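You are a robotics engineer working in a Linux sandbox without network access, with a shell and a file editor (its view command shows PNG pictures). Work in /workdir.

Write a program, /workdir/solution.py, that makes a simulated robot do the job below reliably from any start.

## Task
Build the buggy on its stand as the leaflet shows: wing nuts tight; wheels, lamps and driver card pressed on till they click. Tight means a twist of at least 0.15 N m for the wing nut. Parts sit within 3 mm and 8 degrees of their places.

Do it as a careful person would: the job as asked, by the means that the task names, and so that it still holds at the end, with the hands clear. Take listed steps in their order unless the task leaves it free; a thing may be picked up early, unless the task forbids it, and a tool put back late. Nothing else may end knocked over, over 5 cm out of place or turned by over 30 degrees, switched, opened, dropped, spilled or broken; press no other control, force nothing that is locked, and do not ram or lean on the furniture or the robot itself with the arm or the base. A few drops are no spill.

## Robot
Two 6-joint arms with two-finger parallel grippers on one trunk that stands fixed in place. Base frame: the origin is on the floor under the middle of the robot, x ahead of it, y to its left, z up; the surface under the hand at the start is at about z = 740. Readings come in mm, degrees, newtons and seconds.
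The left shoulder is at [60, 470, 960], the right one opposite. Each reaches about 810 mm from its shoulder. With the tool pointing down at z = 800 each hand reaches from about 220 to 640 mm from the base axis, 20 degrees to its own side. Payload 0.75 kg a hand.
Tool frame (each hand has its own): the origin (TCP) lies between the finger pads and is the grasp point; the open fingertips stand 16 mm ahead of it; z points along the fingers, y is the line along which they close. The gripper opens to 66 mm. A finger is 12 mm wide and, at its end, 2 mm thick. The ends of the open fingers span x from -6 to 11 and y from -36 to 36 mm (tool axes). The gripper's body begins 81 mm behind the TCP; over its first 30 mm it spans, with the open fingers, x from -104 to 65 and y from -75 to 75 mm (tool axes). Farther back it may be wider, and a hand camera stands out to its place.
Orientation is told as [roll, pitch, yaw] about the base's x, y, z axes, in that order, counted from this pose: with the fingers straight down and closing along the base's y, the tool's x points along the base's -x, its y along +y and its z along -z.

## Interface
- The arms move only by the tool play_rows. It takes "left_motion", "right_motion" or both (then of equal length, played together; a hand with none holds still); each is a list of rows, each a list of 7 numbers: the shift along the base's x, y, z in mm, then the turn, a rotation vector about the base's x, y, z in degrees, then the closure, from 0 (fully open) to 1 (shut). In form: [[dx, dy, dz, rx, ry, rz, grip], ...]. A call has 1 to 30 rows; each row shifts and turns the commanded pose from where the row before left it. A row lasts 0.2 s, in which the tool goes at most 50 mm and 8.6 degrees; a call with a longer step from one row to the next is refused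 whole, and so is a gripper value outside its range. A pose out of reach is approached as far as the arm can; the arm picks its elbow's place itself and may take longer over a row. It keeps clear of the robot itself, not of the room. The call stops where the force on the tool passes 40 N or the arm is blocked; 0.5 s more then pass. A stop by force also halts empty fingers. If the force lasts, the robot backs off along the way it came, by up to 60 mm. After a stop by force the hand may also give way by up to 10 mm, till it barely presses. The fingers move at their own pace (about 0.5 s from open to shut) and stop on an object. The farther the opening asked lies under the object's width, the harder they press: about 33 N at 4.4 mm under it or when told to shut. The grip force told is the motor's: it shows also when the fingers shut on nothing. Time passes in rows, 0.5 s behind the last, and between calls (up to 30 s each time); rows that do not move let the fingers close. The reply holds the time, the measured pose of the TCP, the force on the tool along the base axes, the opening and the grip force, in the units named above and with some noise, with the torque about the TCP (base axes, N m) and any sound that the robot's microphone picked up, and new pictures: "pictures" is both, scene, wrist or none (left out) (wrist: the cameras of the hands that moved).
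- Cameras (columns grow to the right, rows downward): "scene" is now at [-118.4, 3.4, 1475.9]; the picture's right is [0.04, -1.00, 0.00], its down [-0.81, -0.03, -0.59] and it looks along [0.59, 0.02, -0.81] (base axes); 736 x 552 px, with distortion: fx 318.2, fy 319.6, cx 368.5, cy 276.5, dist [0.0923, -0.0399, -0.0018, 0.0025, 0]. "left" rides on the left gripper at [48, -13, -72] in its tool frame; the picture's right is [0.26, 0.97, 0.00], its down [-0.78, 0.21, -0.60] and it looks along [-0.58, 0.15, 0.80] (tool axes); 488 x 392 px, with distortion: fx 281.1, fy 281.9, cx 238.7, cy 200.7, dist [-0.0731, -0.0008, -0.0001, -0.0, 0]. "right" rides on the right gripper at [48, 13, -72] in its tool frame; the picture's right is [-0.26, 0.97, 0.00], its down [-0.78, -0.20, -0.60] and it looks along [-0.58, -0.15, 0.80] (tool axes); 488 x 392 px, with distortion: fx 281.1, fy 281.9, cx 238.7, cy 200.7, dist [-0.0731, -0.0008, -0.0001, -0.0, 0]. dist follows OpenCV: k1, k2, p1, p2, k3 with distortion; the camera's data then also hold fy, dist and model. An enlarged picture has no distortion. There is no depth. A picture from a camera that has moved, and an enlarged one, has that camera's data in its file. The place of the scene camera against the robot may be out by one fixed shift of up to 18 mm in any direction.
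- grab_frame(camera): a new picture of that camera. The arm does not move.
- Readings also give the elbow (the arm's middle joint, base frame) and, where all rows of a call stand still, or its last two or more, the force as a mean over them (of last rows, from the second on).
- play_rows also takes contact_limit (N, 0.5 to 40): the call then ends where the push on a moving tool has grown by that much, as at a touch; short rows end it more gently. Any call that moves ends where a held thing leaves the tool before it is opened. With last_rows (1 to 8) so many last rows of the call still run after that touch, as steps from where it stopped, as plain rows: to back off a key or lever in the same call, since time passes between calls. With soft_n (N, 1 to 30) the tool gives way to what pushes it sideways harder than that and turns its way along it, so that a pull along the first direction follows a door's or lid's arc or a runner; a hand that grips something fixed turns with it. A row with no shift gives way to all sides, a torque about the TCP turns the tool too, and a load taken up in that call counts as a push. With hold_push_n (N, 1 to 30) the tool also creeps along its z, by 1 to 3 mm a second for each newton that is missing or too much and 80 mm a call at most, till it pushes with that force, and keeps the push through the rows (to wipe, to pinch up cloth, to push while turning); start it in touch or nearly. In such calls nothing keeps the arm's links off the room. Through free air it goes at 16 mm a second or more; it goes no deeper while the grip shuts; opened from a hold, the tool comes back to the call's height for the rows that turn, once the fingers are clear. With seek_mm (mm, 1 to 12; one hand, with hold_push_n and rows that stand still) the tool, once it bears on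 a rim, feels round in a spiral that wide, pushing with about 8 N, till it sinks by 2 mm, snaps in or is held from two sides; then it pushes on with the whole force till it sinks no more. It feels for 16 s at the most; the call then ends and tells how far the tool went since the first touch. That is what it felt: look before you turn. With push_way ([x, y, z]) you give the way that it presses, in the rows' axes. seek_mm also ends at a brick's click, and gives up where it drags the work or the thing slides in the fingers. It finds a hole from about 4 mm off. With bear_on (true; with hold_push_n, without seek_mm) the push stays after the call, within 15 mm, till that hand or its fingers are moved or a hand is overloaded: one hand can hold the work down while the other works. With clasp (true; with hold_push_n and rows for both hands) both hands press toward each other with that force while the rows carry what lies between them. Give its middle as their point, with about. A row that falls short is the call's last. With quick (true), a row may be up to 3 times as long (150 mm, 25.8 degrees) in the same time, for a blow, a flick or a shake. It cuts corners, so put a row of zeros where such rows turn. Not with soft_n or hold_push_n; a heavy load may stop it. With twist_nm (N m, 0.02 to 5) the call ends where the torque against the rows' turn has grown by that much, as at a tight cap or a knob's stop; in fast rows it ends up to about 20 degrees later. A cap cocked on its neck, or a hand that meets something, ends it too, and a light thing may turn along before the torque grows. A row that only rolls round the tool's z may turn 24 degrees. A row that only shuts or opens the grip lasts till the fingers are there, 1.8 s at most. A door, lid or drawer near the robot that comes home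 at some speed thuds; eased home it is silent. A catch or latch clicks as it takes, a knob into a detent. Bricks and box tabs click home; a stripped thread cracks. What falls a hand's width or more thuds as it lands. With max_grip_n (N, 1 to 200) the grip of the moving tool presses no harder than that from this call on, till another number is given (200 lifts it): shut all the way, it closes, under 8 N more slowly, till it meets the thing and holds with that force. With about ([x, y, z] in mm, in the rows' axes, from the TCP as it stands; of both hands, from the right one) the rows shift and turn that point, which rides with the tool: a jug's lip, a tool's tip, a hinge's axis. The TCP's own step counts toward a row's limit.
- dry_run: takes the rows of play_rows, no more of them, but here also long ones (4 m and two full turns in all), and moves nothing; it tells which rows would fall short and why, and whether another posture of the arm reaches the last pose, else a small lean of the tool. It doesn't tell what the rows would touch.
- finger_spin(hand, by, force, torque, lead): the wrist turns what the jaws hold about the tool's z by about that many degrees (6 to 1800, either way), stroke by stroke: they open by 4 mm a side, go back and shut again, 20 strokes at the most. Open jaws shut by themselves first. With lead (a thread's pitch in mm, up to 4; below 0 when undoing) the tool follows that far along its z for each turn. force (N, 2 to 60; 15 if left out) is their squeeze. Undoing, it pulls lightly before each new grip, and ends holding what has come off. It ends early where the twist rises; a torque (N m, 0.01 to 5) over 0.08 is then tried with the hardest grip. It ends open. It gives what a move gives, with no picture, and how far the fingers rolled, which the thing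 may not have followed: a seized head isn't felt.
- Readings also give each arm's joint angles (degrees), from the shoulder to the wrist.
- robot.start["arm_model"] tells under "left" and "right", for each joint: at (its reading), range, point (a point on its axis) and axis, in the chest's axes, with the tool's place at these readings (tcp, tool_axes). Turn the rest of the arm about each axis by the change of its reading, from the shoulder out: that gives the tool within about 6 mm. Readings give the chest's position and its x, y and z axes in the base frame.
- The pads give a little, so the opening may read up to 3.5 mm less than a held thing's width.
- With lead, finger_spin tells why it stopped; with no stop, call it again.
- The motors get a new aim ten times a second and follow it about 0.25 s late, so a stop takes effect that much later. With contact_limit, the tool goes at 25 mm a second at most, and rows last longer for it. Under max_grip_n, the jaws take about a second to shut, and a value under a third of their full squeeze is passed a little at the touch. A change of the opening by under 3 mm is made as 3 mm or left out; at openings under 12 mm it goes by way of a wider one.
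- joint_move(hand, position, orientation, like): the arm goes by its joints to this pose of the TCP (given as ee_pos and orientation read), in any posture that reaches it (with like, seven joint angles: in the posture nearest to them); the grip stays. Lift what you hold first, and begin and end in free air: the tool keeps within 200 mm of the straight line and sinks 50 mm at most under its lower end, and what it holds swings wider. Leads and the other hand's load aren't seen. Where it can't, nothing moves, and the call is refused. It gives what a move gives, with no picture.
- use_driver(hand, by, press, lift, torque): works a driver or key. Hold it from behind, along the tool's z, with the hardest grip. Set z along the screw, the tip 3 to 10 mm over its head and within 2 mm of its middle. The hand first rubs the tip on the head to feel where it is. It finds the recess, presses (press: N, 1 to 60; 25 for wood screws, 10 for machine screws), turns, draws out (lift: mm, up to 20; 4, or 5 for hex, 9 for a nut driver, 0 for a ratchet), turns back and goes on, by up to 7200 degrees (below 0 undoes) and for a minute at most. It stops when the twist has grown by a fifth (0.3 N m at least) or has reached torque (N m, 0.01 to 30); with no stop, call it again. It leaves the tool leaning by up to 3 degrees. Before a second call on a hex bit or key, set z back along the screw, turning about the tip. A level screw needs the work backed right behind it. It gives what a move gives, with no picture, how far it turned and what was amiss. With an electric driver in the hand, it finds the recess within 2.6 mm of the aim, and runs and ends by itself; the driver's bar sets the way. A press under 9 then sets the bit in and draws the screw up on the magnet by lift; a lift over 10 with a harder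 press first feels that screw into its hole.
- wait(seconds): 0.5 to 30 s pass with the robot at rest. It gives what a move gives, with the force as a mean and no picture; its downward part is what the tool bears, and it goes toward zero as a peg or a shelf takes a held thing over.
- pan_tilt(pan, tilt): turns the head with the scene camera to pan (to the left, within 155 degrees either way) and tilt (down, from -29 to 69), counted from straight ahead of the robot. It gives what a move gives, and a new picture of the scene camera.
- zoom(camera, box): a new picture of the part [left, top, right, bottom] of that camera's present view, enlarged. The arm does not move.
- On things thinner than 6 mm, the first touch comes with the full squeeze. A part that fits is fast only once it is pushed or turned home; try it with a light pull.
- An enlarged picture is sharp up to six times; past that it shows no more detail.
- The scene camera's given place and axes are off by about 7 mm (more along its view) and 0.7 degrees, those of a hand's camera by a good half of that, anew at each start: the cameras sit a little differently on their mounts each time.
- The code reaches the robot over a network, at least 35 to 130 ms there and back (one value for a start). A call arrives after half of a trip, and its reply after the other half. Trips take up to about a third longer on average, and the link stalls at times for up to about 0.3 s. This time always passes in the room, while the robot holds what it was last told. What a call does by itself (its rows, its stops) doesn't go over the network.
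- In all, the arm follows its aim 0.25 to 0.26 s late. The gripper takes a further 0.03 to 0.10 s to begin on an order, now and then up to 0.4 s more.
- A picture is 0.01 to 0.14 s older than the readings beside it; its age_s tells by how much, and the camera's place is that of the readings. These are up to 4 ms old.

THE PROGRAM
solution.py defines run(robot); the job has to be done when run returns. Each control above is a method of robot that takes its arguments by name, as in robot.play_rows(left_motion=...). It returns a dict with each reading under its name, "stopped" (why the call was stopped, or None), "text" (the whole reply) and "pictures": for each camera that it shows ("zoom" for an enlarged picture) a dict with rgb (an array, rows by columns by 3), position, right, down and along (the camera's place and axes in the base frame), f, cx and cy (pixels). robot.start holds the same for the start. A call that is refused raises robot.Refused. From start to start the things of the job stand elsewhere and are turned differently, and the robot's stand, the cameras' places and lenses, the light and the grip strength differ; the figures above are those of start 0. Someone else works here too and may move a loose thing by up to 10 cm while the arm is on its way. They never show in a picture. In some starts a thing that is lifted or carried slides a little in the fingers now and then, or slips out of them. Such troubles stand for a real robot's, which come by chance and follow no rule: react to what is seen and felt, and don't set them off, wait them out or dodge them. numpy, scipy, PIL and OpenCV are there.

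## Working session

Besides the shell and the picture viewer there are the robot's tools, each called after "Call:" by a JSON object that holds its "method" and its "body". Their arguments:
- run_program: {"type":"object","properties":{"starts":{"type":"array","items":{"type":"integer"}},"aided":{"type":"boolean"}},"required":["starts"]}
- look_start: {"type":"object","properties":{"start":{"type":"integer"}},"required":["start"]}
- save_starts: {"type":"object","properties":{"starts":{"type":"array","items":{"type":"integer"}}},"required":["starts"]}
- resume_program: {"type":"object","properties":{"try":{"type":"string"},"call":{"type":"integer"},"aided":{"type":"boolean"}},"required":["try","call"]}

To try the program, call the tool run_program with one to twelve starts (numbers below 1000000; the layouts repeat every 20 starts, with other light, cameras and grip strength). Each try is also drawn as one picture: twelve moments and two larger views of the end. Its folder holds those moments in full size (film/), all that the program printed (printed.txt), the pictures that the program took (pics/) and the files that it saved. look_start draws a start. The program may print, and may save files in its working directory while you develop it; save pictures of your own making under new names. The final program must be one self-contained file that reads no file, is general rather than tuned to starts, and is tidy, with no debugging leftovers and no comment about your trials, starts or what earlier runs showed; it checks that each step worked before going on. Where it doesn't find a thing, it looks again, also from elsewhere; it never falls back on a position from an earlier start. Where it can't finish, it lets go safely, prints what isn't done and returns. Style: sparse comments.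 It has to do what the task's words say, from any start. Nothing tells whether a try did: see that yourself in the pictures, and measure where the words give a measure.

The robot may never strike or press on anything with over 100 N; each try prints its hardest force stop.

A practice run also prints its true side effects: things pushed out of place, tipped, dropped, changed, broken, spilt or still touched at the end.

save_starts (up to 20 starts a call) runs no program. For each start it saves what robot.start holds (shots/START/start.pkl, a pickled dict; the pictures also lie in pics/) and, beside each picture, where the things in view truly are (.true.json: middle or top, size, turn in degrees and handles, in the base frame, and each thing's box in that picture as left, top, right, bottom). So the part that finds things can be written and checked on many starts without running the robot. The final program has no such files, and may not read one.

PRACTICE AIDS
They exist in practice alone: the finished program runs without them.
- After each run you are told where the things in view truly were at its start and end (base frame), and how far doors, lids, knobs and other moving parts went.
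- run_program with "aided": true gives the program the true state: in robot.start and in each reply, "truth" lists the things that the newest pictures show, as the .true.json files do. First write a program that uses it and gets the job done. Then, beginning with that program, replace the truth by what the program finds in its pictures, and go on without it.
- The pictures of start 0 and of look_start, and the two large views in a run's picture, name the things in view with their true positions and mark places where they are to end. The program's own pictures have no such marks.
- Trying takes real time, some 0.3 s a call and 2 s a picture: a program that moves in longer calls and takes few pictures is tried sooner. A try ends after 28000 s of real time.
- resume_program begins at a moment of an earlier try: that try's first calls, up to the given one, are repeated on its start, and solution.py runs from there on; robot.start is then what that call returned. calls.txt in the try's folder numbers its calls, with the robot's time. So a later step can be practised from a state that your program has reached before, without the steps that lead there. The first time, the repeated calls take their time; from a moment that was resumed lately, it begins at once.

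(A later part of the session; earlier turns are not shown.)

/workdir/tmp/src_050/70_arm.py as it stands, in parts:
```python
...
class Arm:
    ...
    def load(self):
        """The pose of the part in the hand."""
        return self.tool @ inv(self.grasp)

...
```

View /workdir/runs/050_start129/film.png

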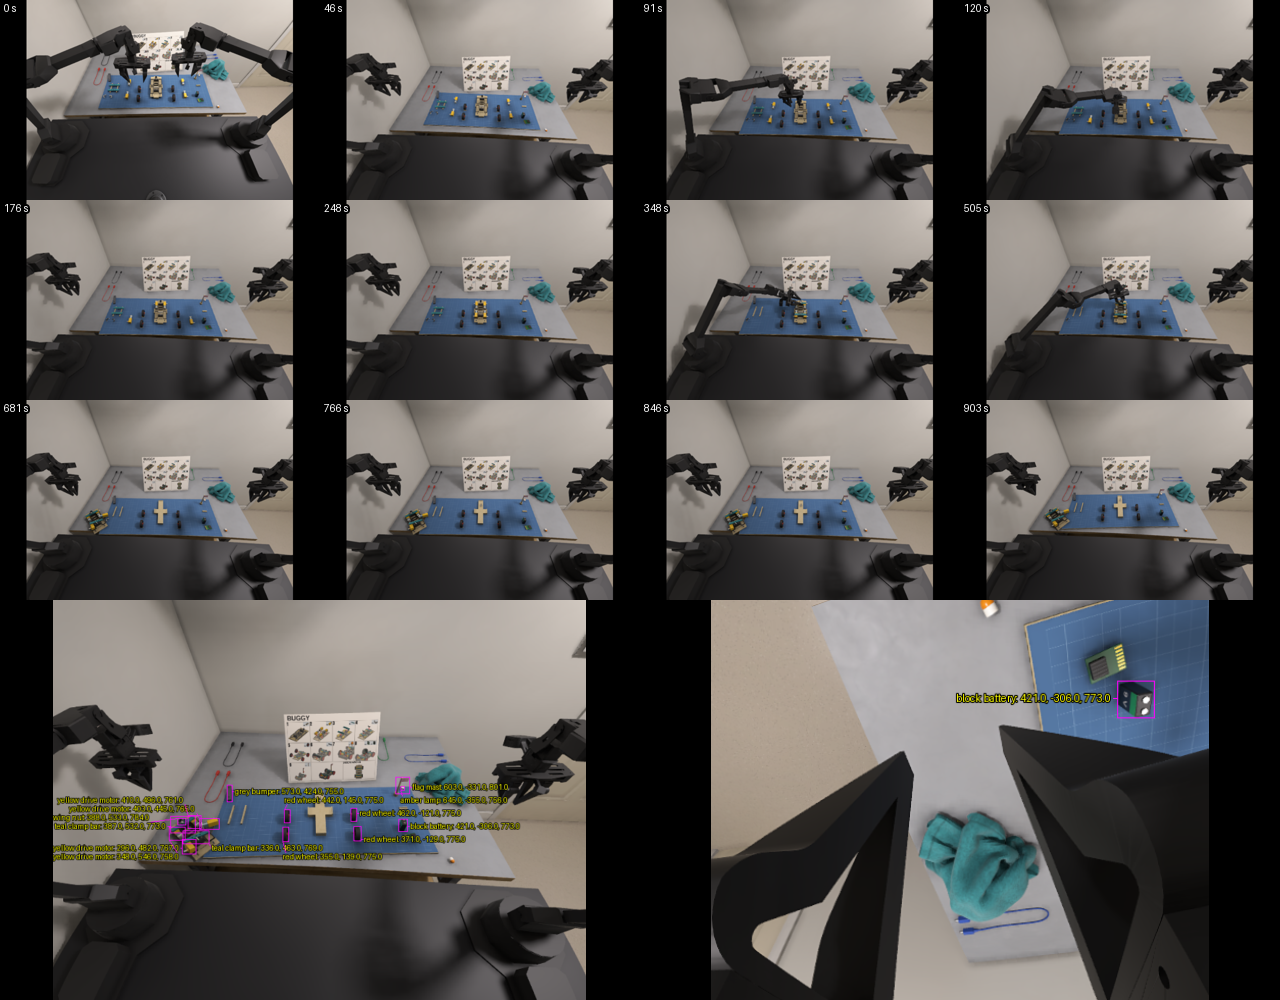

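```bash
cd /workdir; cat src/82_screw.py; for s in 121 106 108; do echo $s; grep -o "snap\|click\|pop\|thud\|crack" runs/050_start$s/calls.txt | sort | uniq -c; done; sed -n 1,3p runs/050_start129/calls.txt | cut -c1-250; cat t79.py
```

```text
# ---------------------------------------------------------------- wing nuts

class Spanner:
    """Turns a wing nut with the fingers as an open fork, which leans no more than the arm's reach demands."""
    GAP, OPEN, END, SLACK, SWING, TWIST, PITCH = 16.0, 21.0, 160.0, 44.0, 25.0, 0.32, 0.75

    def __init__(self, cell, seat):
        self.cell, self.seat, self.nut, self.idle = cell, seat, seat.part, [0.13, 0.13]
        for self.lean in range(55):
            for self.arm in cell.arms:
                towards = self.foot - apply(inv(self.arm.board), vec(60, 470 * self.arm.side, 960))
                self.R = about_z(math.atan2(towards[1], towards[0]) / RAD) @ about_y(-self.lean) @ DOWN
                # An elbow that is nearly straight follows its aim badly.
                if all(self.arm.joints(self.at(roll, 15, self.SWING * s))[2] > 29 for roll in (-120, 0, 120) for s in BOTH):
                    return
        raise Trouble(f'the {seat.name} is out of reach')

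    @property
    def foot(self):
        return (self.cell.chassis @ self.seat.T)[:3, 3]

    @property
    def height(self):
        return self.nut.T[2, 3] - self.foot[2]

    @property
    def rolled(self):
        x = self.R.T @ self.arm.tool[:3, 0]
        return math.atan2(x[1], x[0]) / RAD

    @property
    def twist(self):
        """The wrist's torque, with its friction."""
        return float(-self.arm.moment @ self.arm.read[:3, 2])

    @property
    def over_bar(self):
        """How high the lowest corner of the fingertips is over the clamp bar."""
        corners = [TIP + vec(x, y, 0) for x in (-5, 5) for y in (-9.5, 9.5)]
        return apply(self.arm.tool, corners)[:, 2].min() - self.foot[2]

    def at(self, roll, lift=0.0, swing=0.0):
        """The tool's pose with the middle of the fingertips on the stud."""
        R = about_z(-swing) @ self.R @ about_z(roll)
        up = max(5.5 + 0.7 * np.clip(self.height, 0, 6), 3 + 10.3 * math.sin(self.lean * RAD))
        return pose(self.foot + Z * (up + lift) - R @ TIP, R)

    def wings(self, swing=0.0):
        """The least roll at which the fork lies along the wings."""
        u = (about_z(-swing) @ self.R).T @ self.nut.T[:3, 0]
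        return (math.atan2(u[1], u[0]) / RAD + self.END) % 180 - self.END

    def measure(self):
        cell, arm, nut = self.cell, self.arm, self.nut
        if norm(between(self.at(self.rolled), arm.tool)[:2]) > 16:
            arm.glide(self.at(self.rolled, 18))
        view, fits = arm.look(), []
        stud = (follow_chassis(cell, arm, view) @ self.seat.T)[:2, 3]
        for turn in (0, 30, -30, 60, -60, 90):
            T = pose((*stud, nut.T[2, 3]), about_z(turn + math.atan2(nut.T[1, 0], nut.T[0, 0]) / RAD))
            fit = track(view, [(NUT.shape, T)], cell.things(nut) + arm.body(), T[:3, 3], spread((0.7, 0.7, 1.5), (1.5, 1.5, 12)), 300)
            fits.append((fit.quality * (fit.points > 40), turn, fit.M @ T))
            if fits[-1][0] > 0.62:
                break
        quality, turn, T = max(fits)
        dev.note('nut', (inv(cell.chassis) @ T)[:3, 3], 'turned', between(nut.T, T)[5], 'tilt', angle(T[:3, 2], Z), quality, len(fits), 'height', self.height)  #dev
        dev.snap(view, [(NUT.shape, T)], cell.things(nut) + arm.body(), 'nut')  #dev
        if quality < 0.45:
            raise Trouble(f'the {self.seat.name} is not seen on its stud')
        # The turns that it has made tell its height better than one picture does.
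        nut.T = pose((*T[:2, 3], nut.T[2, 3] + np.clip(0.3 * (T[2, 3] - nut.T[2, 3]), -0.4, 0.25)), T[:3, :3])

    def engage(self, roll, lift, swing):
        """Lowers the fork over the nut."""
        arm = self.arm
        if abs(roll - self.rolled) > 25:
            arm.roll(roll - self.rolled)
        play = arm.play.x.copy()
        for _ in range(2):
            arm.glide(self.at(roll, 15, swing), self.at(roll, lift + 1.5, swing), pace=6)
            dev.note('came', between(self.at(roll, lift, swing), arm.tool)[:3])  #dev
            if arm.settle(self.at(roll, lift, swing), Z, 1.6) < 2.8:
                arm.closure = 1 - self.GAP / WIDE
                return
            # Moves that were blocked tell nothing of the joints.
            arm.play.x = play.copy()
            arm.rise(self.foot[2] + max(self.height, 0) + 19)
            arm.look()
        raise Trouble(f'the fingers do not get round the {self.seat.name}')

    def release(self, roll, swing, turned, loaded):
        """Lifts the fork off the nut, makes it ready for the next stroke and looks at the nut."""
        arm = self.arm
        arm.closure = 1 - self.OPEN / WIDE
        if loaded:
            arm.grip(self.OPEN)
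        arm.follow([arm.joints(self.at(roll - 7 * k, h, swing)) for k, h in enumerate((0, 1, 5, 11, 16), 1)], free=False)
        turned = max(0, turned - self.SLACK)
        self.nut.T = self.nut.T @ pose(-Z * self.PITCH * turned / 360, about_z(-turned))
        arm.sync()
        arm.rise(self.foot[2] + max(self.height, 0) + 19)
        arm.roll(self.wings() - self.rolled)
        self.measure()

    def stroke(self):
        """Runs the nut down as far as the wrist goes. Returns whether it has begun to bear."""
        arm, start = self.arm, self.wings()
        self.engage(start, 1, 0)
        dev.note('engaged', between(self.at(start, 1), arm.tool))  #dev
        stopped = arm.spin(min(self.END - start, 222), self.foot, twist_nm=0.11)
        dev.note('rolled', start, self.rolled, 'off', between(self.at(self.rolled, 1), arm.tool)[:3], 'w', arm.opening, 'twist', self.twist, 'over', self.over_bar)  #dev
        if not stopped and self.height > 2:
            self.idle.append(self.twist)
        self.release(self.rolled, 0, self.rolled - start, stopped or arm.opening > self.GAP + 0.6)
        return bool(stopped) and self.height < 3

    def clinch(self):
        """Swings the hand about the stud, bearing down so that the chassis keeps on its stand. Returns the twist."""
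        arm, start = self.arm, self.wings(-self.SWING)
        roll = start + self.SLACK - 17
        self.engage(roll, 6, -self.SWING)
        arm.creep(-Z * 4.5)
        for swing in np.linspace(-self.SWING, self.SWING, 7)[1:]:
            stopped = arm.glide(self.at(roll, (-swing - self.SWING) / 12, swing), free=False)
            twist = self.twist - max(0.12, np.median(self.idle))
            dev.note('swing', swing, 'twist', twist, 'idle', np.median(self.idle), 'off', between(self.at(roll, 0, swing), arm.tool), 'F', arm.force, 'w', arm.opening, 'over', self.over_bar)  #dev
            if twist > self.TWIST or stopped:
                break
        # Fingers that rub on the bar feel more twist than the nut gets.
        twist = twist if self.over_bar > 0 else min(twist, self.TWIST)
        self.release(roll, swing, roll - start + swing + self.SWING, True)
        return twist

    def tighten(self):
        arm, bearing = self.arm, False
        arm.closure = 1 - self.OPEN / WIDE
        arm.travel(self.at(self.wings(), 20))
        dev.note('spanner', arm.name, 'lean', self.lean)  #dev
        self.measure()
        for _ in range(30):
            twist = self.clinch() if bearing else 0
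            if twist > self.TWIST and self.height < 3:
                dev.note('TIGHT', twist, self.height)  #dev
                return
            bearing = twist > 0.12 or self.stroke()
        raise Trouble(f'the {self.seat.name} does not come tight')
121
106
108
1 0.8 s joint_move
2 4.2 s play_rows
3 5.0 s joint_move
# t79.py RUN a b [cols]: zoom pictures of the calls a..b
from lib import *
d=glob.glob('/workdir/runs/'+sys.argv[1]+'*')[0]; a,b=int(sys.argv[2]),int(sys.argv[3])
fs=sorted(glob.glob(d+'/pics/*_zoom.png'),key=lambda f:int(os.path.basename(f).split('_')[0]))
ns=[int(l.split()[0]) for l in open(d+'/calls.txt') if l.split()[-1]=='zoom'][-len(fs):]
sel=[(n,f) for n,f in zip(ns,fs) if a<=n<=b]
montage([cv2.resize(cv2.imread(f),(488,392)) for n,f in sel],int(sys.argv[4]) if len(sys.argv)>4 else 4,'/workdir/tmp/a.png',labels=['%d %s'%(n,os.path.basename(f)[:-9]) for n,f in sel]); print(len(sel))
```

```bash
cd /workdir; awk '$2>340 && $2<690' runs/050_start129/calls.txt | awk '{printf "%s:%s:%s ", $1,int($2),substr($4,1,2)}'; echo; ls runs/050_start129; a=$(awk '$2>440{print $1; exit}' runs/050_start129/calls.txt); b=$(awk '$2>640{print $1; exit}' runs/050_start129/calls.txt); echo $a $b; ./r t79.py 050_start129 $a $b 5
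```

```text
240:341:pl 241:342:pl 242:342:zo 243:344:pl 244:344:zo 245:345:pl 246:346:pl 247:346:zo 248:347:pl 249:347:zo 250:348:pl 251:350:pl 252:350:zo 253:355:pl 254:355:zo 255:357:pl 256:358:pl 257:358:pl 258:359:pl 259:360:pl 260:371:pl 261:373:pl 262:375:pl 263:375:zo 264:377:pl 265:388:pl 266:390:pl 267:392:pl 268:392:zo 269:394:pl 270:395:pl 271:396:pl 272:397:pl 273:407:pl 274:409:pl 275:412:pl 276:412:zo 277:414:pl 278:415:pl 279:415:pl 280:416:pl 281:417:pl 282:418:pl 283:425:pl 284:427:pl 285:429:pl 286:429:zo 287:431:pl 288:432:pl 289:433:pl 290:444:pl 291:446:pl 292:447:pl 293:449:pl 294:449:zo 295:451:pl 296:452:pl 297:452:pl 298:453:pl 299:454:pl 300:461:pl 301:462:pl 302:465:pl 303:465:zo 304:466:pl 305:479:pl 306:480:pl 307:481:pl 308:483:pl 309:483:zo 310:485:pl 311:486:pl 312:487:pl 313:488:pl 314:489:pl 315:490:pl 316:497:pl 317:499:pl 318:500:pl 319:502:pl 320:502:zo 321:504:pl 322:505:pl 323:516:pl 324:517:pl 325:520:pl 326:520:zo 327:522:pl 328:523:pl 329:523:pl 330:524:pl 331:530:pl 332:532:pl 333:533:pl 334:535:pl 335:535:zo 336:537:pl 337:538:pl 338:539:pl 339:540:pl 340:541:pl 341:549:pl 342:550:pl 343:553:pl 344:553:zo 345:555:pl 346:555:pl 347:563:pl 348:564:pl 349:566:pl 350:568:pl 351:568:zo 352:570:pl 353:571:pl 354:572:pl 355:573:pl 356:573:pl 357:581:pl 358:582:jo 359:582:jo 360:583:pl 361:585:pl 362:586:jo 363:588:pl 364:589:pl 365:589:zo 366:591:pl 367:593:pl 368:594:pl 369:595:pl 370:596:pl 371:597:pl 372:598:pl 373:599:pl 374:600:pl 375:601:pl 376:602:pl 377:604:pl 378:605:pl 379:606:pl 380:607:pl 381:607:zo 382:607:zo 383:609:pl 384:611:pl 385:611:pl 386:613:pl 387:613:pl 388:620:pl 389:622:pl 390:624:pl 391:624:zo 392:626:pl 393:627:pl 394:628:pl 395:628:pl 396:629:pl 397:630:pl 398:638:pl 399:639:jo 400:640:jo 401:641:pl 402:642:pl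 403:643:pl 404:644:pl 405:644:zo 406:644:zo 407:646:pl 408:650:pl 409:652:pa 410:652:zo 411:652:zo 412:652:zo 413:660:zo 414:665:pl 415:665:zo 416:665:zo 417:670:pl 418:675:pl 419:675:zo 420:675:zo 421:680:pl 422:681:pa 423:681:zo 424:681:zo 425:681:zo 
calls.txt
film
film.png
pics
printed.txt
solution.py
290 400
12
```

View /workdir/tmp/a.png

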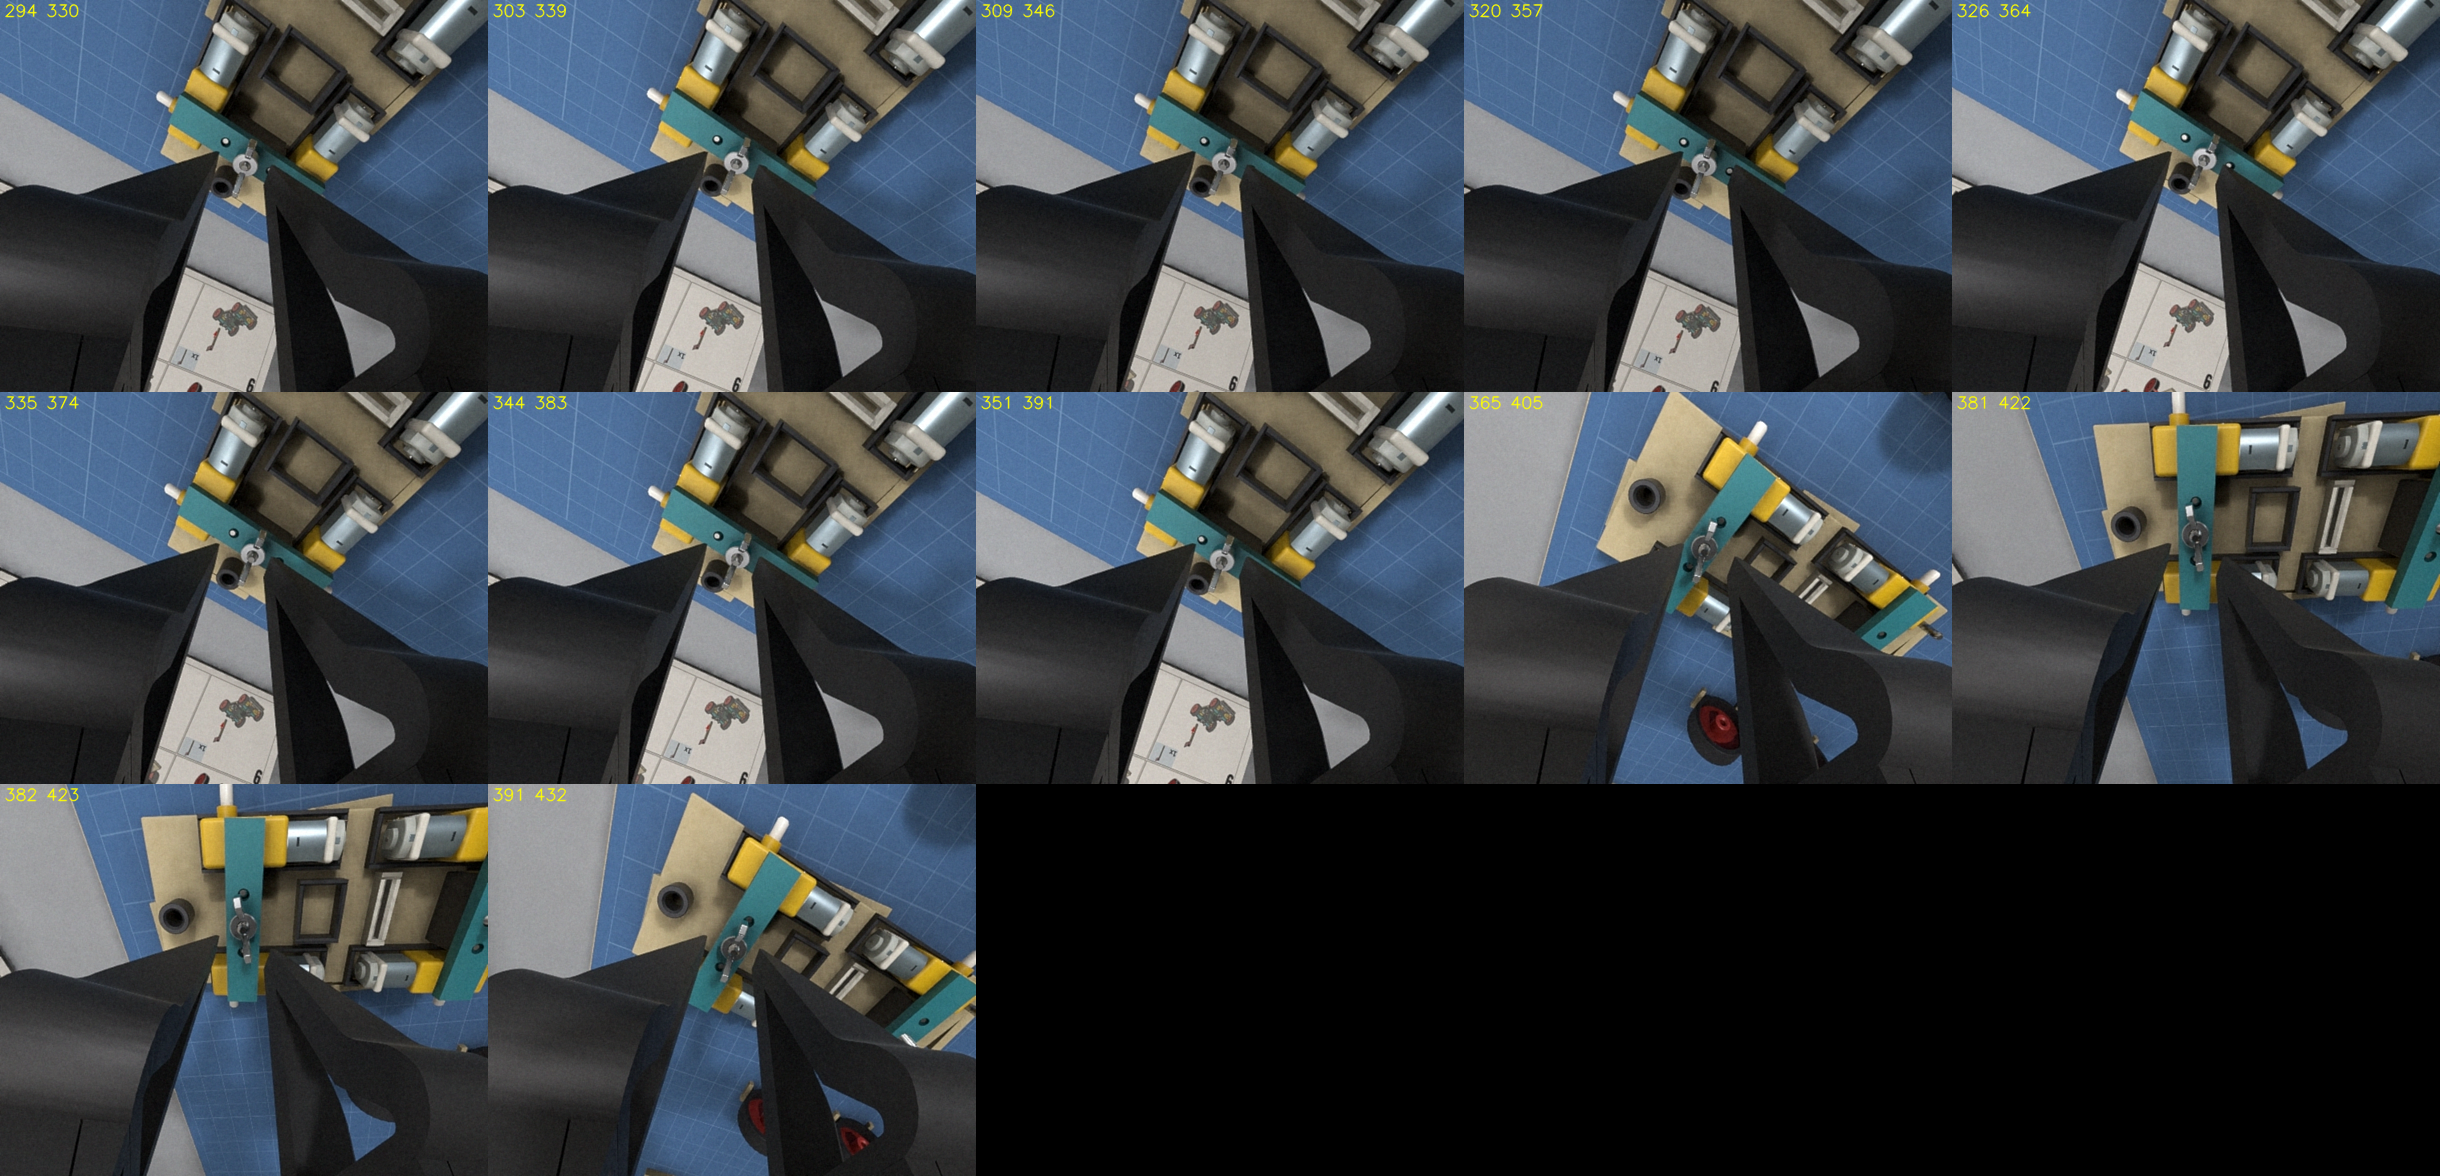

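```bash
cd /workdir; ./r t79.py 050_start129 350 407 3; python - <<'EOF'
import cv2,glob,json,numpy as np
d='/workdir/runs/050_start129/pics/'
ims=[]
for n in (391,405,422,432,446,447):
    f=glob.glob(d+'%03d_zoom.png'%n)
    if not f: print('no',n); continue
    im=cv2.imread(f[0]); j=json.load(open(f[0][:-4]+'.json')); print(n,im.shape,{k:np.round(v,2).tolist() for k,v in j.items() if k in('position','along','right')})
    ims.append(cv2.resize(im,(732,588)))
while len(ims)%3: ims.append(ims[0]*0)
cv2.imwrite('/workdir/tmp/b.png',np.vstack([np.hstack(ims[i:i+3]) for i in range(0,len(ims),3)]))
EOF
sed -n '352,408p' runs/050_start129/calls.txt | tr '\n' ';'; ls runs/050_start129/pics | sed -n '140,175p' | tr '\n' ' '
```

```text
7
391 (392, 488, 3) {'position': [413.8, -15.6, 902.0], 'right': [-0.48, 0.85, -0.2], 'along': [0.66, 0.2, -0.72]}
405 (392, 488, 3) {'position': [485.0, -30.8, 917.9], 'right': [-0.87, -0.49, -0.1], 'along': [-0.13, 0.41, -0.9]}
422 (392, 488, 3) {'position': [467.5, -29.0, 914.3], 'right': [-0.99, 0.12, -0.11], 'along': [0.15, 0.47, -0.87]}
432 (392, 488, 3) {'position': [484.2, -40.6, 917.3], 'right': [-0.92, -0.38, -0.13], 'along': [-0.06, 0.46, -0.89]}
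no 446
447 (392, 488, 3) {'position': [425.4, -2.9, 897.5], 'right': [-0.34, 0.93, -0.14], 'along': [0.68, 0.14, -0.72]}
352 570.5 s play_rows;353 571.4 s play_rows;354 572.2 s play_rows;355 573.0 s play_rows;356 573.8 s play_rows;357 581.2 s play_rows;358 582.1 s joint_move;359 582.9 s joint_move;360 583.7 s play_rows;361 585.3 s play_rows;362 586.1 s joint_move;363 588.6 s play_rows;364 589.8 s play_rows;365 589.9 s zoom;366 591.4 s play_rows;367 593.4 s play_rows;368 594.2 s play_rows;369 595.0 s play_rows;370 596.3 s play_rows;371 597.4 s play_rows;372 598.4 s play_rows;373 599.4 s play_rows;374 600.9 s play_rows;375 601.9 s play_rows;376 602.9 s play_rows;377 604.3 s play_rows;378 605.9 s play_rows;379 606.7 s play_rows;380 607.5 s play_rows;381 607.6 s zoom;382 607.8 s zoom;383 609.5 s play_rows;384 611.1 s play_rows;385 611.9 s play_rows;386 613.0 s play_rows;387 613.8 s play_rows;388 620.2 s play_rows;389 622.1 s play_rows;390 624.5 s play_rows;391 624.6 s zoom;392 626.4 s play_rows;393 627.2 s play_rows;394 628.0 s play_rows;395 628.8 s play_rows;396 629.6 s play_rows;397 630.5 s play_rows;398 638.5 s play_rows;399 639.4 s joint_move;400 640.2 s joint_move;401 641.0 s play_rows;402 642.6 s play_rows;403 643.5 s play_rows;404 644.3 s play_rows;405 644.4 s zoom;406 644.7 s zoom;407 646.3 s play_rows;408 650.9 s play_rows;219_zoom.png 221_zoom.json 221_zoom.png 226_zoom.json 226_zoom.png 228_zoom.json 228_zoom.png 230_zoom.json 230_zoom.png 234_zoom.json 234_zoom.png 236_zoom.json 236_zoom.png 239_zoom.json 239_zoom.png 241_zoom.json 241_zoom.png 243_zoom.json 243_zoom.png 254_zoom.json 254_zoom.png 256_zoom.json 256_zoom.png 260_zoom.json 260_zoom.png 262_zoom.json 262_zoom.png 264_zoom.json 264_zoom.png 270_zoom.json 270_zoom.png 273_zoom.json 273_zoom.png 275_zoom.json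 275_zoom.png 278_zoom.json 
```

View /workdir/tmp/b.png

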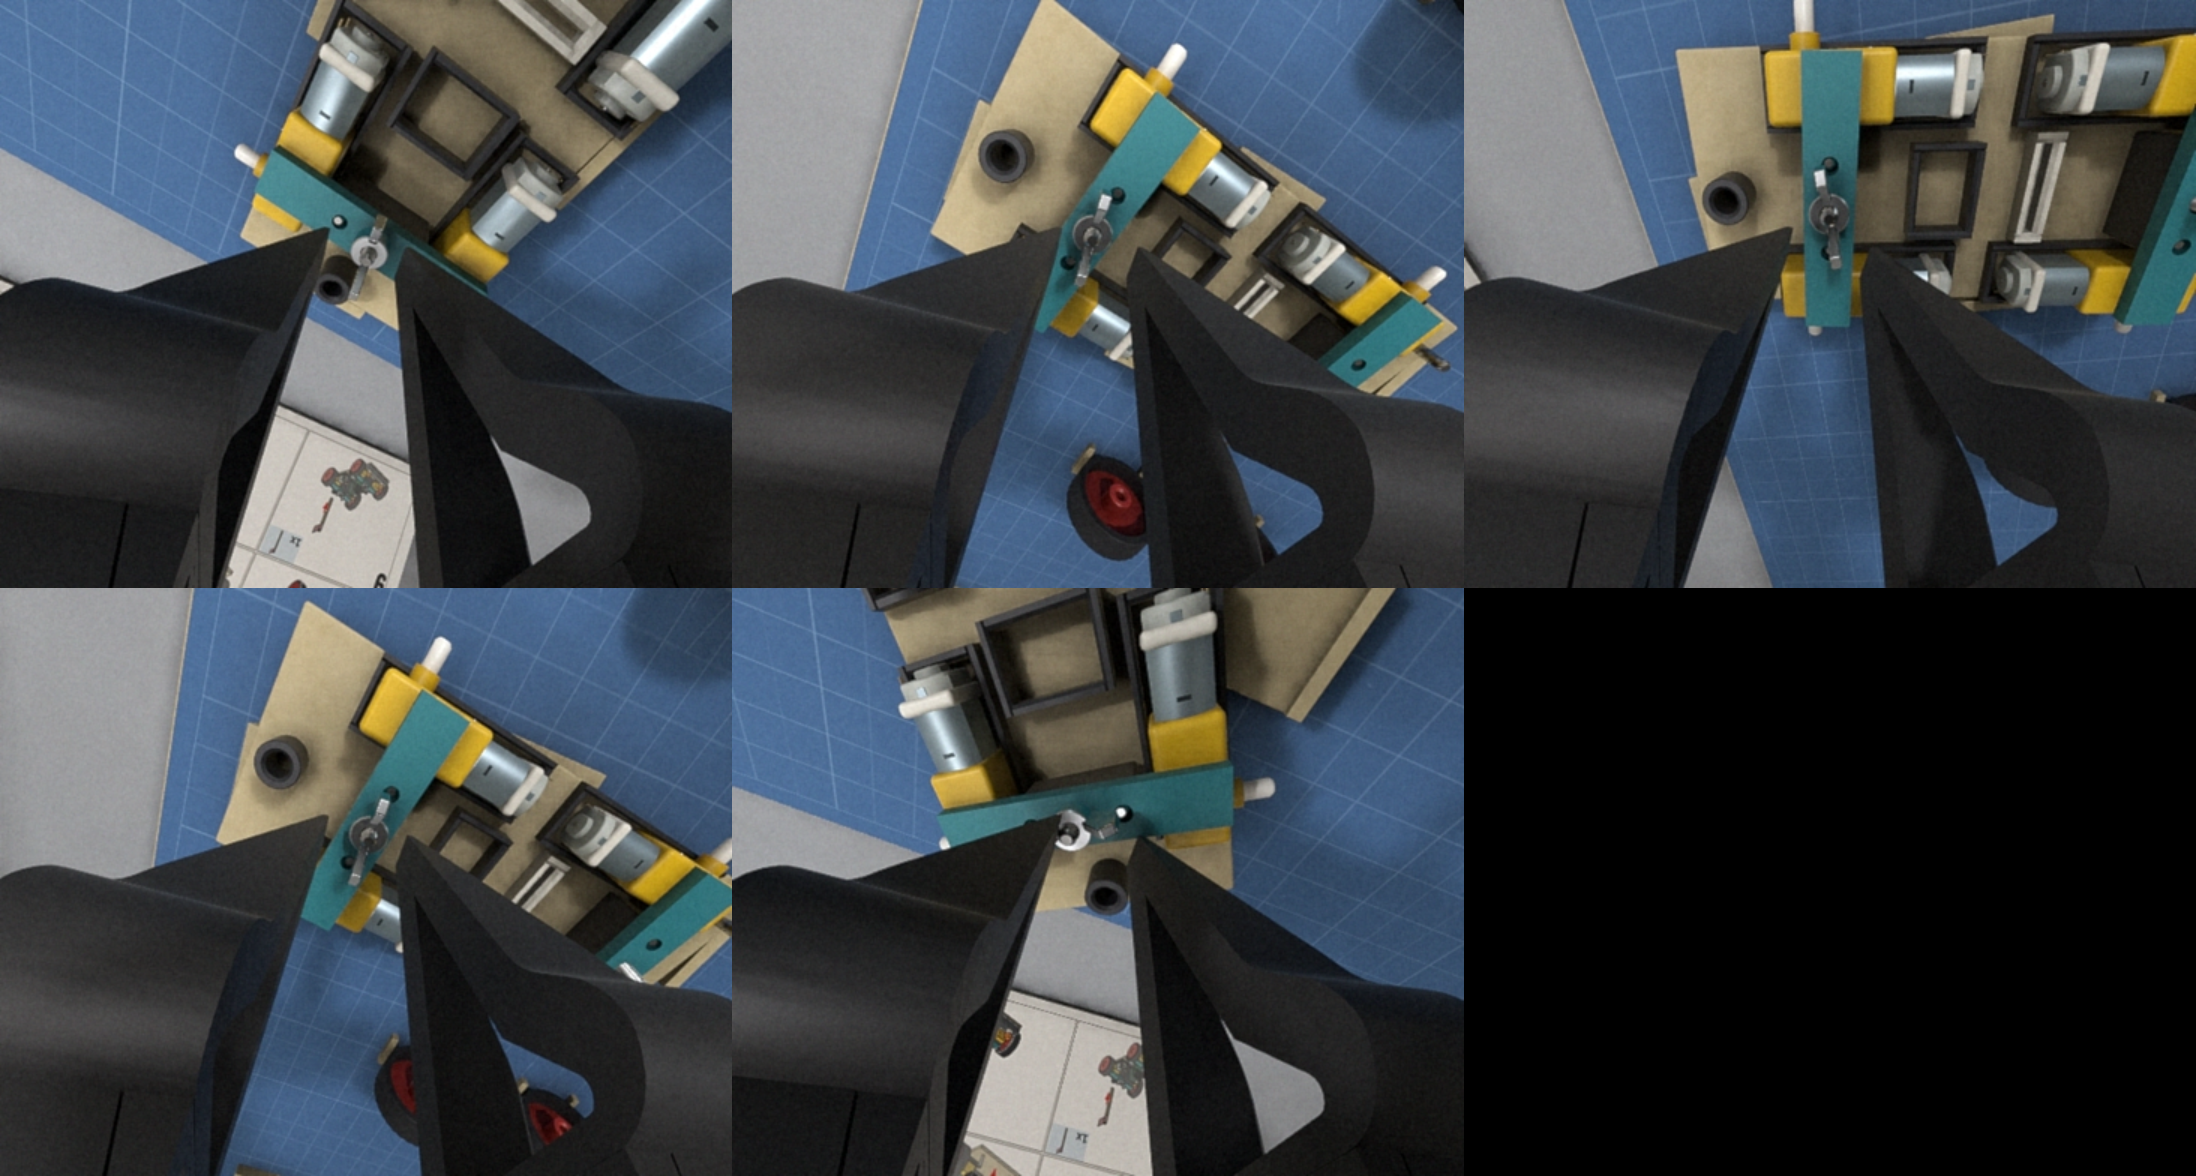

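```bash
cd /workdir; cat lib.py; sed -n 1,58p src/40_models.py; sed -n 165,206p src/30_vision.py; cat runs/050_start129/pics/405_zoom.json
```

```text
import glob,os,sys
sys.path.insert(0,'/workdir')
import dev
for _f in sorted(glob.glob('/workdir/src/*.py')):
    exec(compile(open(_f).read(),_f,'exec'))
import pickle
from tools_m import montage
np.set_printoptions(precision=2,suppress=True,linewidth=170)
def overlay(v,movers,others=(),scale=1,count=1500):
    im=cv2.resize(v.rgb[...,::-1],None,fx=scale,fy=scale,interpolation=cv2.INTER_CUBIC)
    e=Edges(v,list(movers),list(others),4,count)
    if e.n:
        met=(e.score*np.exp(-.5*(e.offset/1.5)**2)).max(1)
        for p,m in zip(e.uv,met):
            cv2.circle(im,tuple(int(round(((x+.5)*scale-.5)*16)) for x in p),12,(0,255,0) if m>.4 else (0,0,255),-1,cv2.LINE_AA,4)
    return im
def render(v,things):
    uv=np.stack(np.meshgrid(np.arange(v.w),np.arange(v.h)),-1).reshape(-1,2).astype(float)
    return cast(things,v.T[:3,3],v.rays(uv))[1].reshape(v.h,v.w,3).astype(np.uint8)[...,::-1].copy()
def ortho(v,x0,x1,y0,y1,z,s):
    xs=np.arange(x1,x0,-1/s);ys=np.arange(y1,y0,-1/s)
    P=np.stack(np.broadcast_arrays(xs[:,None],ys[None,:],z),-1).astype(float)
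    uv=v.project(P)[0].astype(np.float32)
    return cv2.remap(v.rgb[...,::-1],uv[...,0],uv[...,1],cv2.INTER_CUBIC)
def lastrun(s=None):
    return sorted(glob.glob('/workdir/runs/*_start%s'%('*' if s is None else s)))[-1]
def loadpic(f):
    import json
    d=json.load(open(f[:-4]+'.json')); d['rgb']=cv2.imread(f)[...,::-1].copy(); return d

def loadsnap(f):
    d=pickle.load(open(f,'rb'))
    v=View(dict(rgb=cv2.imdecode(d['png'],1)[...,::-1],f=d['f'],cx=d['c'][0],cy=d['c'][1]),d['T'])
    return v,[(eval(n),T) for n,T in d['movers']],[(eval(n),T) for n,T in d['others']]
def moves(run):
    out=[]
    with open(glob.glob('/workdir/runs/'+run+'*')[0]+'/moves.pkl','rb') as f:
        while True:
            try: m=pickle.load(f)
            except EOFError: return out
            m['qa']=inverse(m['side'],m['aims'])[0]; J=forward(m['side'],m['after'])[1]
            m['tau']=-(J[:3].T@m['F']/RAD/1000+J[3:].T@m['M']); m['gap']=m['qa'][-1]-m['after']; out.append(m)
def scatter(series,w=460,h=300,title=''):
    im=np.full((h,w,3),255,np.uint8); from plot import COL
    xs=np.concatenate([s[0] for s in series]);ys=np.concatenate([s[1] for s in series])
    x0,x1,y0,y1=*np.percentile(xs,(.3,99.7)),*np.percentile(ys,(.3,99.7))
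    def ticks(a,b):
        st=10**np.floor(np.log10((b-a)/2+1e-9)); st*=5 if (b-a)/st>14 else 2 if (b-a)/st>7 else 1
        return np.arange(np.ceil(a/st)*st,b,st)
    fx=lambda x:35+(x-x0)/(x1-x0+1e-9)*(w-45); fy=lambda y:h-18-(y-y0)/(y1-y0+1e-9)*(h-28)
    for y in ticks(y0,y1): cv2.line(im,(30,int(fy(y))),(w,int(fy(y))),(225,225,225)); cv2.putText(im,'%g'%round(y,3),(0,int(fy(y))+3),0,.33,(0,0,0))
    for x in ticks(x0,x1): cv2.line(im,(int(fx(x)),0),(int(fx(x)),h-14),(225,225,225)); cv2.putText(im,'%g'%round(x,3),(int(fx(x))-8,h-3),0,.33,(0,0,0))
    for k,(x,y) in enumerate(series):
        for a,b in zip(x,y): cv2.circle(im,(int(fx(a)*16),int(fy(b)*16)),24,COL[k%6],-1,cv2.LINE_AA,4)
    cv2.putText(im,title,(40,14),0,.5,(0,0,0)); return im
def ck(path):
    return dev.load('/workdir/runs/'+path,None,globals())[0]
# ---------------------------------------------------------------- the kit
# Lengths are in mm. The world frame is the board's: origin on the middle of the mat, x away from the robot.

BLUE, TAN, DARK, TYRE, RED = (65, 100, 150), (190, 170, 120), (58, 58, 64), (48, 46, 46), (130, 36, 42)
YELLOW, STEEL, WHITE, TEAL = (218, 172, 38), (125, 128, 133), (210, 208, 202), (64, 136, 141)
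GREEN, AMBER, GREY, HOLE = (55, 120, 75), (215, 118, 30), (92, 92, 98), (18, 20, 24)
GOLD, PINK, TABLE, GRIPPER = (225, 185, 70), (130, 100, 112), (122, 122, 124), (40, 40, 43)
MAT, GRID, TABLE_Z, MAT_HEIGHT = vec(170, 420), 20, -9.0, 749.0
MAST_HOLDER = vec(116.2, -341, 0)
BOTH = (1, -1)


def walls(x, y, hx, hy, wx, wy, h, colour):
    return [box(x - hx, x + hx, y - hy, y - hy + wy, 0, h, colour), box(x - hx, x + hx, y + hy - wy, y + hy, 0, h, colour),
            box(x - hx, x - hx + wx, y - hy + wy, y + hy - wy, 0, h, colour),
            box(x + hx - wx, x + hx, y - hy + wy, y + hy - wy, 0, h, colour)]


def block(x, y, hx, hy, z0, z1, colour, **kw):
    return box(x - hx, x + hx, y - hy, y + hy, z0, z1, colour, **kw)


def rounded(x0, x1, hy, z0, z1, c, colour):
    def ring(i, z):
        a, b, y, k = x0 + i, x1 - i, hy - i, c - 0.586 * i
        return [(a + k, -y, z), (b - k, -y, z), (b, k - y, z), (b, y - k, z), (b - k, y, z), (a + k, y, z), (a, y - k, z),
                (a, k - y, z)]
    solid = Solid([ring(c, z0), ring(0, z0 + c), ring(0, z1 - c), ring(c, z1)], colour)
    solid.smooth[:] = True
    return solid


def make_board():
    solids = [block(0, 0, *MAT, -0.3, 0, BLUE), block(0, 0, *MAT, TABLE_Z, -0.3, TAN, trust=0.1),
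              rod(MAST_HOLDER, 10, 0, 15.7, TAN)]
    for s in BOTH:
        solids += [block(20.3 + s * 109.2, 0, 3.6, 20, 0, 20, TAN), block(20.3, s * 49.3, 20, 2.9, 0, 20, TAN),
                   block(35.6 + s * 3.5, -351.2, 2, 17, 0, 7.7, TAN), block(18.3, 341.3 + s * 25.1, 48.3, 3, 0, 8, TAN)]
        solids += [block(x + s * 16, y, 1.7, 11, 0, 5, TAN, trust=0.2) for x in (-102, -12) for y in (134.2, -134.2)]
    return Shape(solids, [[(x, -400, 0), (x, 400, 0)] for x in range(-160, 161, GRID)] +
                 [[(-160, y, 0), (160, y, 0)] for y in range(-400, 401, GRID)])


def make_chassis():
    solids = [block(0, 0, 105.2, 46, -4, 0, TAN), rod((91.9, 0), 8, 0, 15, DARK), rod((91.9, 0), 4.4, 15, 15.02, HOLE)]
    solids += walls(-18.15, 0, 4.8, 18.8, 3.3, 2, 7.7, (250, 248, 240)) + walls(15.1, 0, 11.85, 16.3, 2.5, 2.5, 9.85, DARK)
    for a in BOTH:
        solids += [block(a * 55.5, 0, 5.8, 17.9, 0, 21.5, DARK), rod((a * 55.5, 0), 2.5, 21.5, 39, STEEL, sides=12, trust=0.5),
                   rod((-94.7, a * 30), 2.45, 0, 18.5, (110, 110, 110), sides=12, trust=0.5)]
        for b in BOTH:
            solids += walls(a * 41.85, b * 33.2, 34.95, 12.65, 2.6, 2.6, 5.6, DARK)
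            solids.append(rod((a * 55.5, b * 13.55), 2, 21.5, 28, STEEL, sides=12, trust=0.2))
    return Shape(solids, spikes=[(a * 55.5, 0, 36.5, 2.5) for a in BOTH] + [(-94.7, a * 30, 16, 2.5) for a in BOTH])


BOARD, CHASSIS = make_board(), make_chassis()
TABLE_TOP = Shape([box(-220, 500, -700, 680, -40, TABLE_Z, TABLE, trust=0)])
ON_STAND = pose((20.3, 0, 21))


def track(view, movers, others, about, prior, count=500, z=np.zeros(6), more=()):
    """The motion M of the movers that best lays their edges on the view, and on `more` pairs of a view and movers.

    The prior is the root of a covariance.
    """
    rng = np.random.default_rng(0)
    fit = Fit(np.eye(4), cov=prior @ prior.T)
    for stage in range(3):
        d = prior @ z
        M = motion(d, about)
        reach = 6
        if stage == 0:
            eye = view.T[:3, 3]
            far = max(40.0, min(norm(apply(T, s.centre) - eye) for s, T in movers))
            arm = min(max(norm(apply(T, s.centre) - about) + s.radius for s, T in movers), far)
            sway = np.abs(prior[:3]).max() + np.abs(prior[3:]).max() * RAD * arm
            reach = int(np.clip(3 * sway * view.f / far, 8, 90))
        found = [Edges(v, [(s, M @ T) for s, T in things], others, reach, count) for v, things in [(view, movers), *more]]
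        found = [e for e in found if e.n]
        if sum(e.n for e in found) < 12:
            return fit
        J = np.concatenate([e.jacobian(about + d[:3]) for e in found]) @ prior
        score, offset, weight = [np.concatenate([getattr(e, k) for e in found]) for k in ('score', 'offset', 'weight')]
        start = z.copy()
        if stage == 0:
            z = search(score, weight, J, start, rng)
        rows = np.arange(len(J))
        for width in ((3.0, 2.0, 1.5), (2.5, 1.5, 1.0, 1.0), (1.2, 0.9, 0.8))[stage]:
            miss = offset - (J @ (z - start))[:, None]
            pull = score * np.exp(-0.5 * (miss / width) ** 2)
            pick = pull.argmax(1)
            w = pull[rows, pick] * weight
            # Errors of neighbouring points are alike, so many points count as few.
            w = w * min(1.0, 60 / max(w.sum(), 1e-6)) / 0.6 ** 2
            H = J.T @ (J * w[:, None]) + np.eye(6)
            z = z + np.linalg.solve(H, J.T @ (w * miss[rows, pick]) - z)
        met = (score * np.exp(-0.5 * (miss / 1.5) ** 2)).max(1)
        fit = Fit(motion(prior @ z, about), float(met @ weight / weight.sum()), float(weight.sum()),
                  prior @ np.linalg.inv(H) @ prior.T)
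    return fit
{"position": [485.0, -30.8, 917.9], "right": [-0.8682, -0.4863, -0.0987], "down": [-0.4792, 0.77, 0.4214], "along": [-0.129, 0.4132, -0.9015], "f": 246.9, "cx": 237.4, "cy": 201.0, "age_s": 0.017}
```

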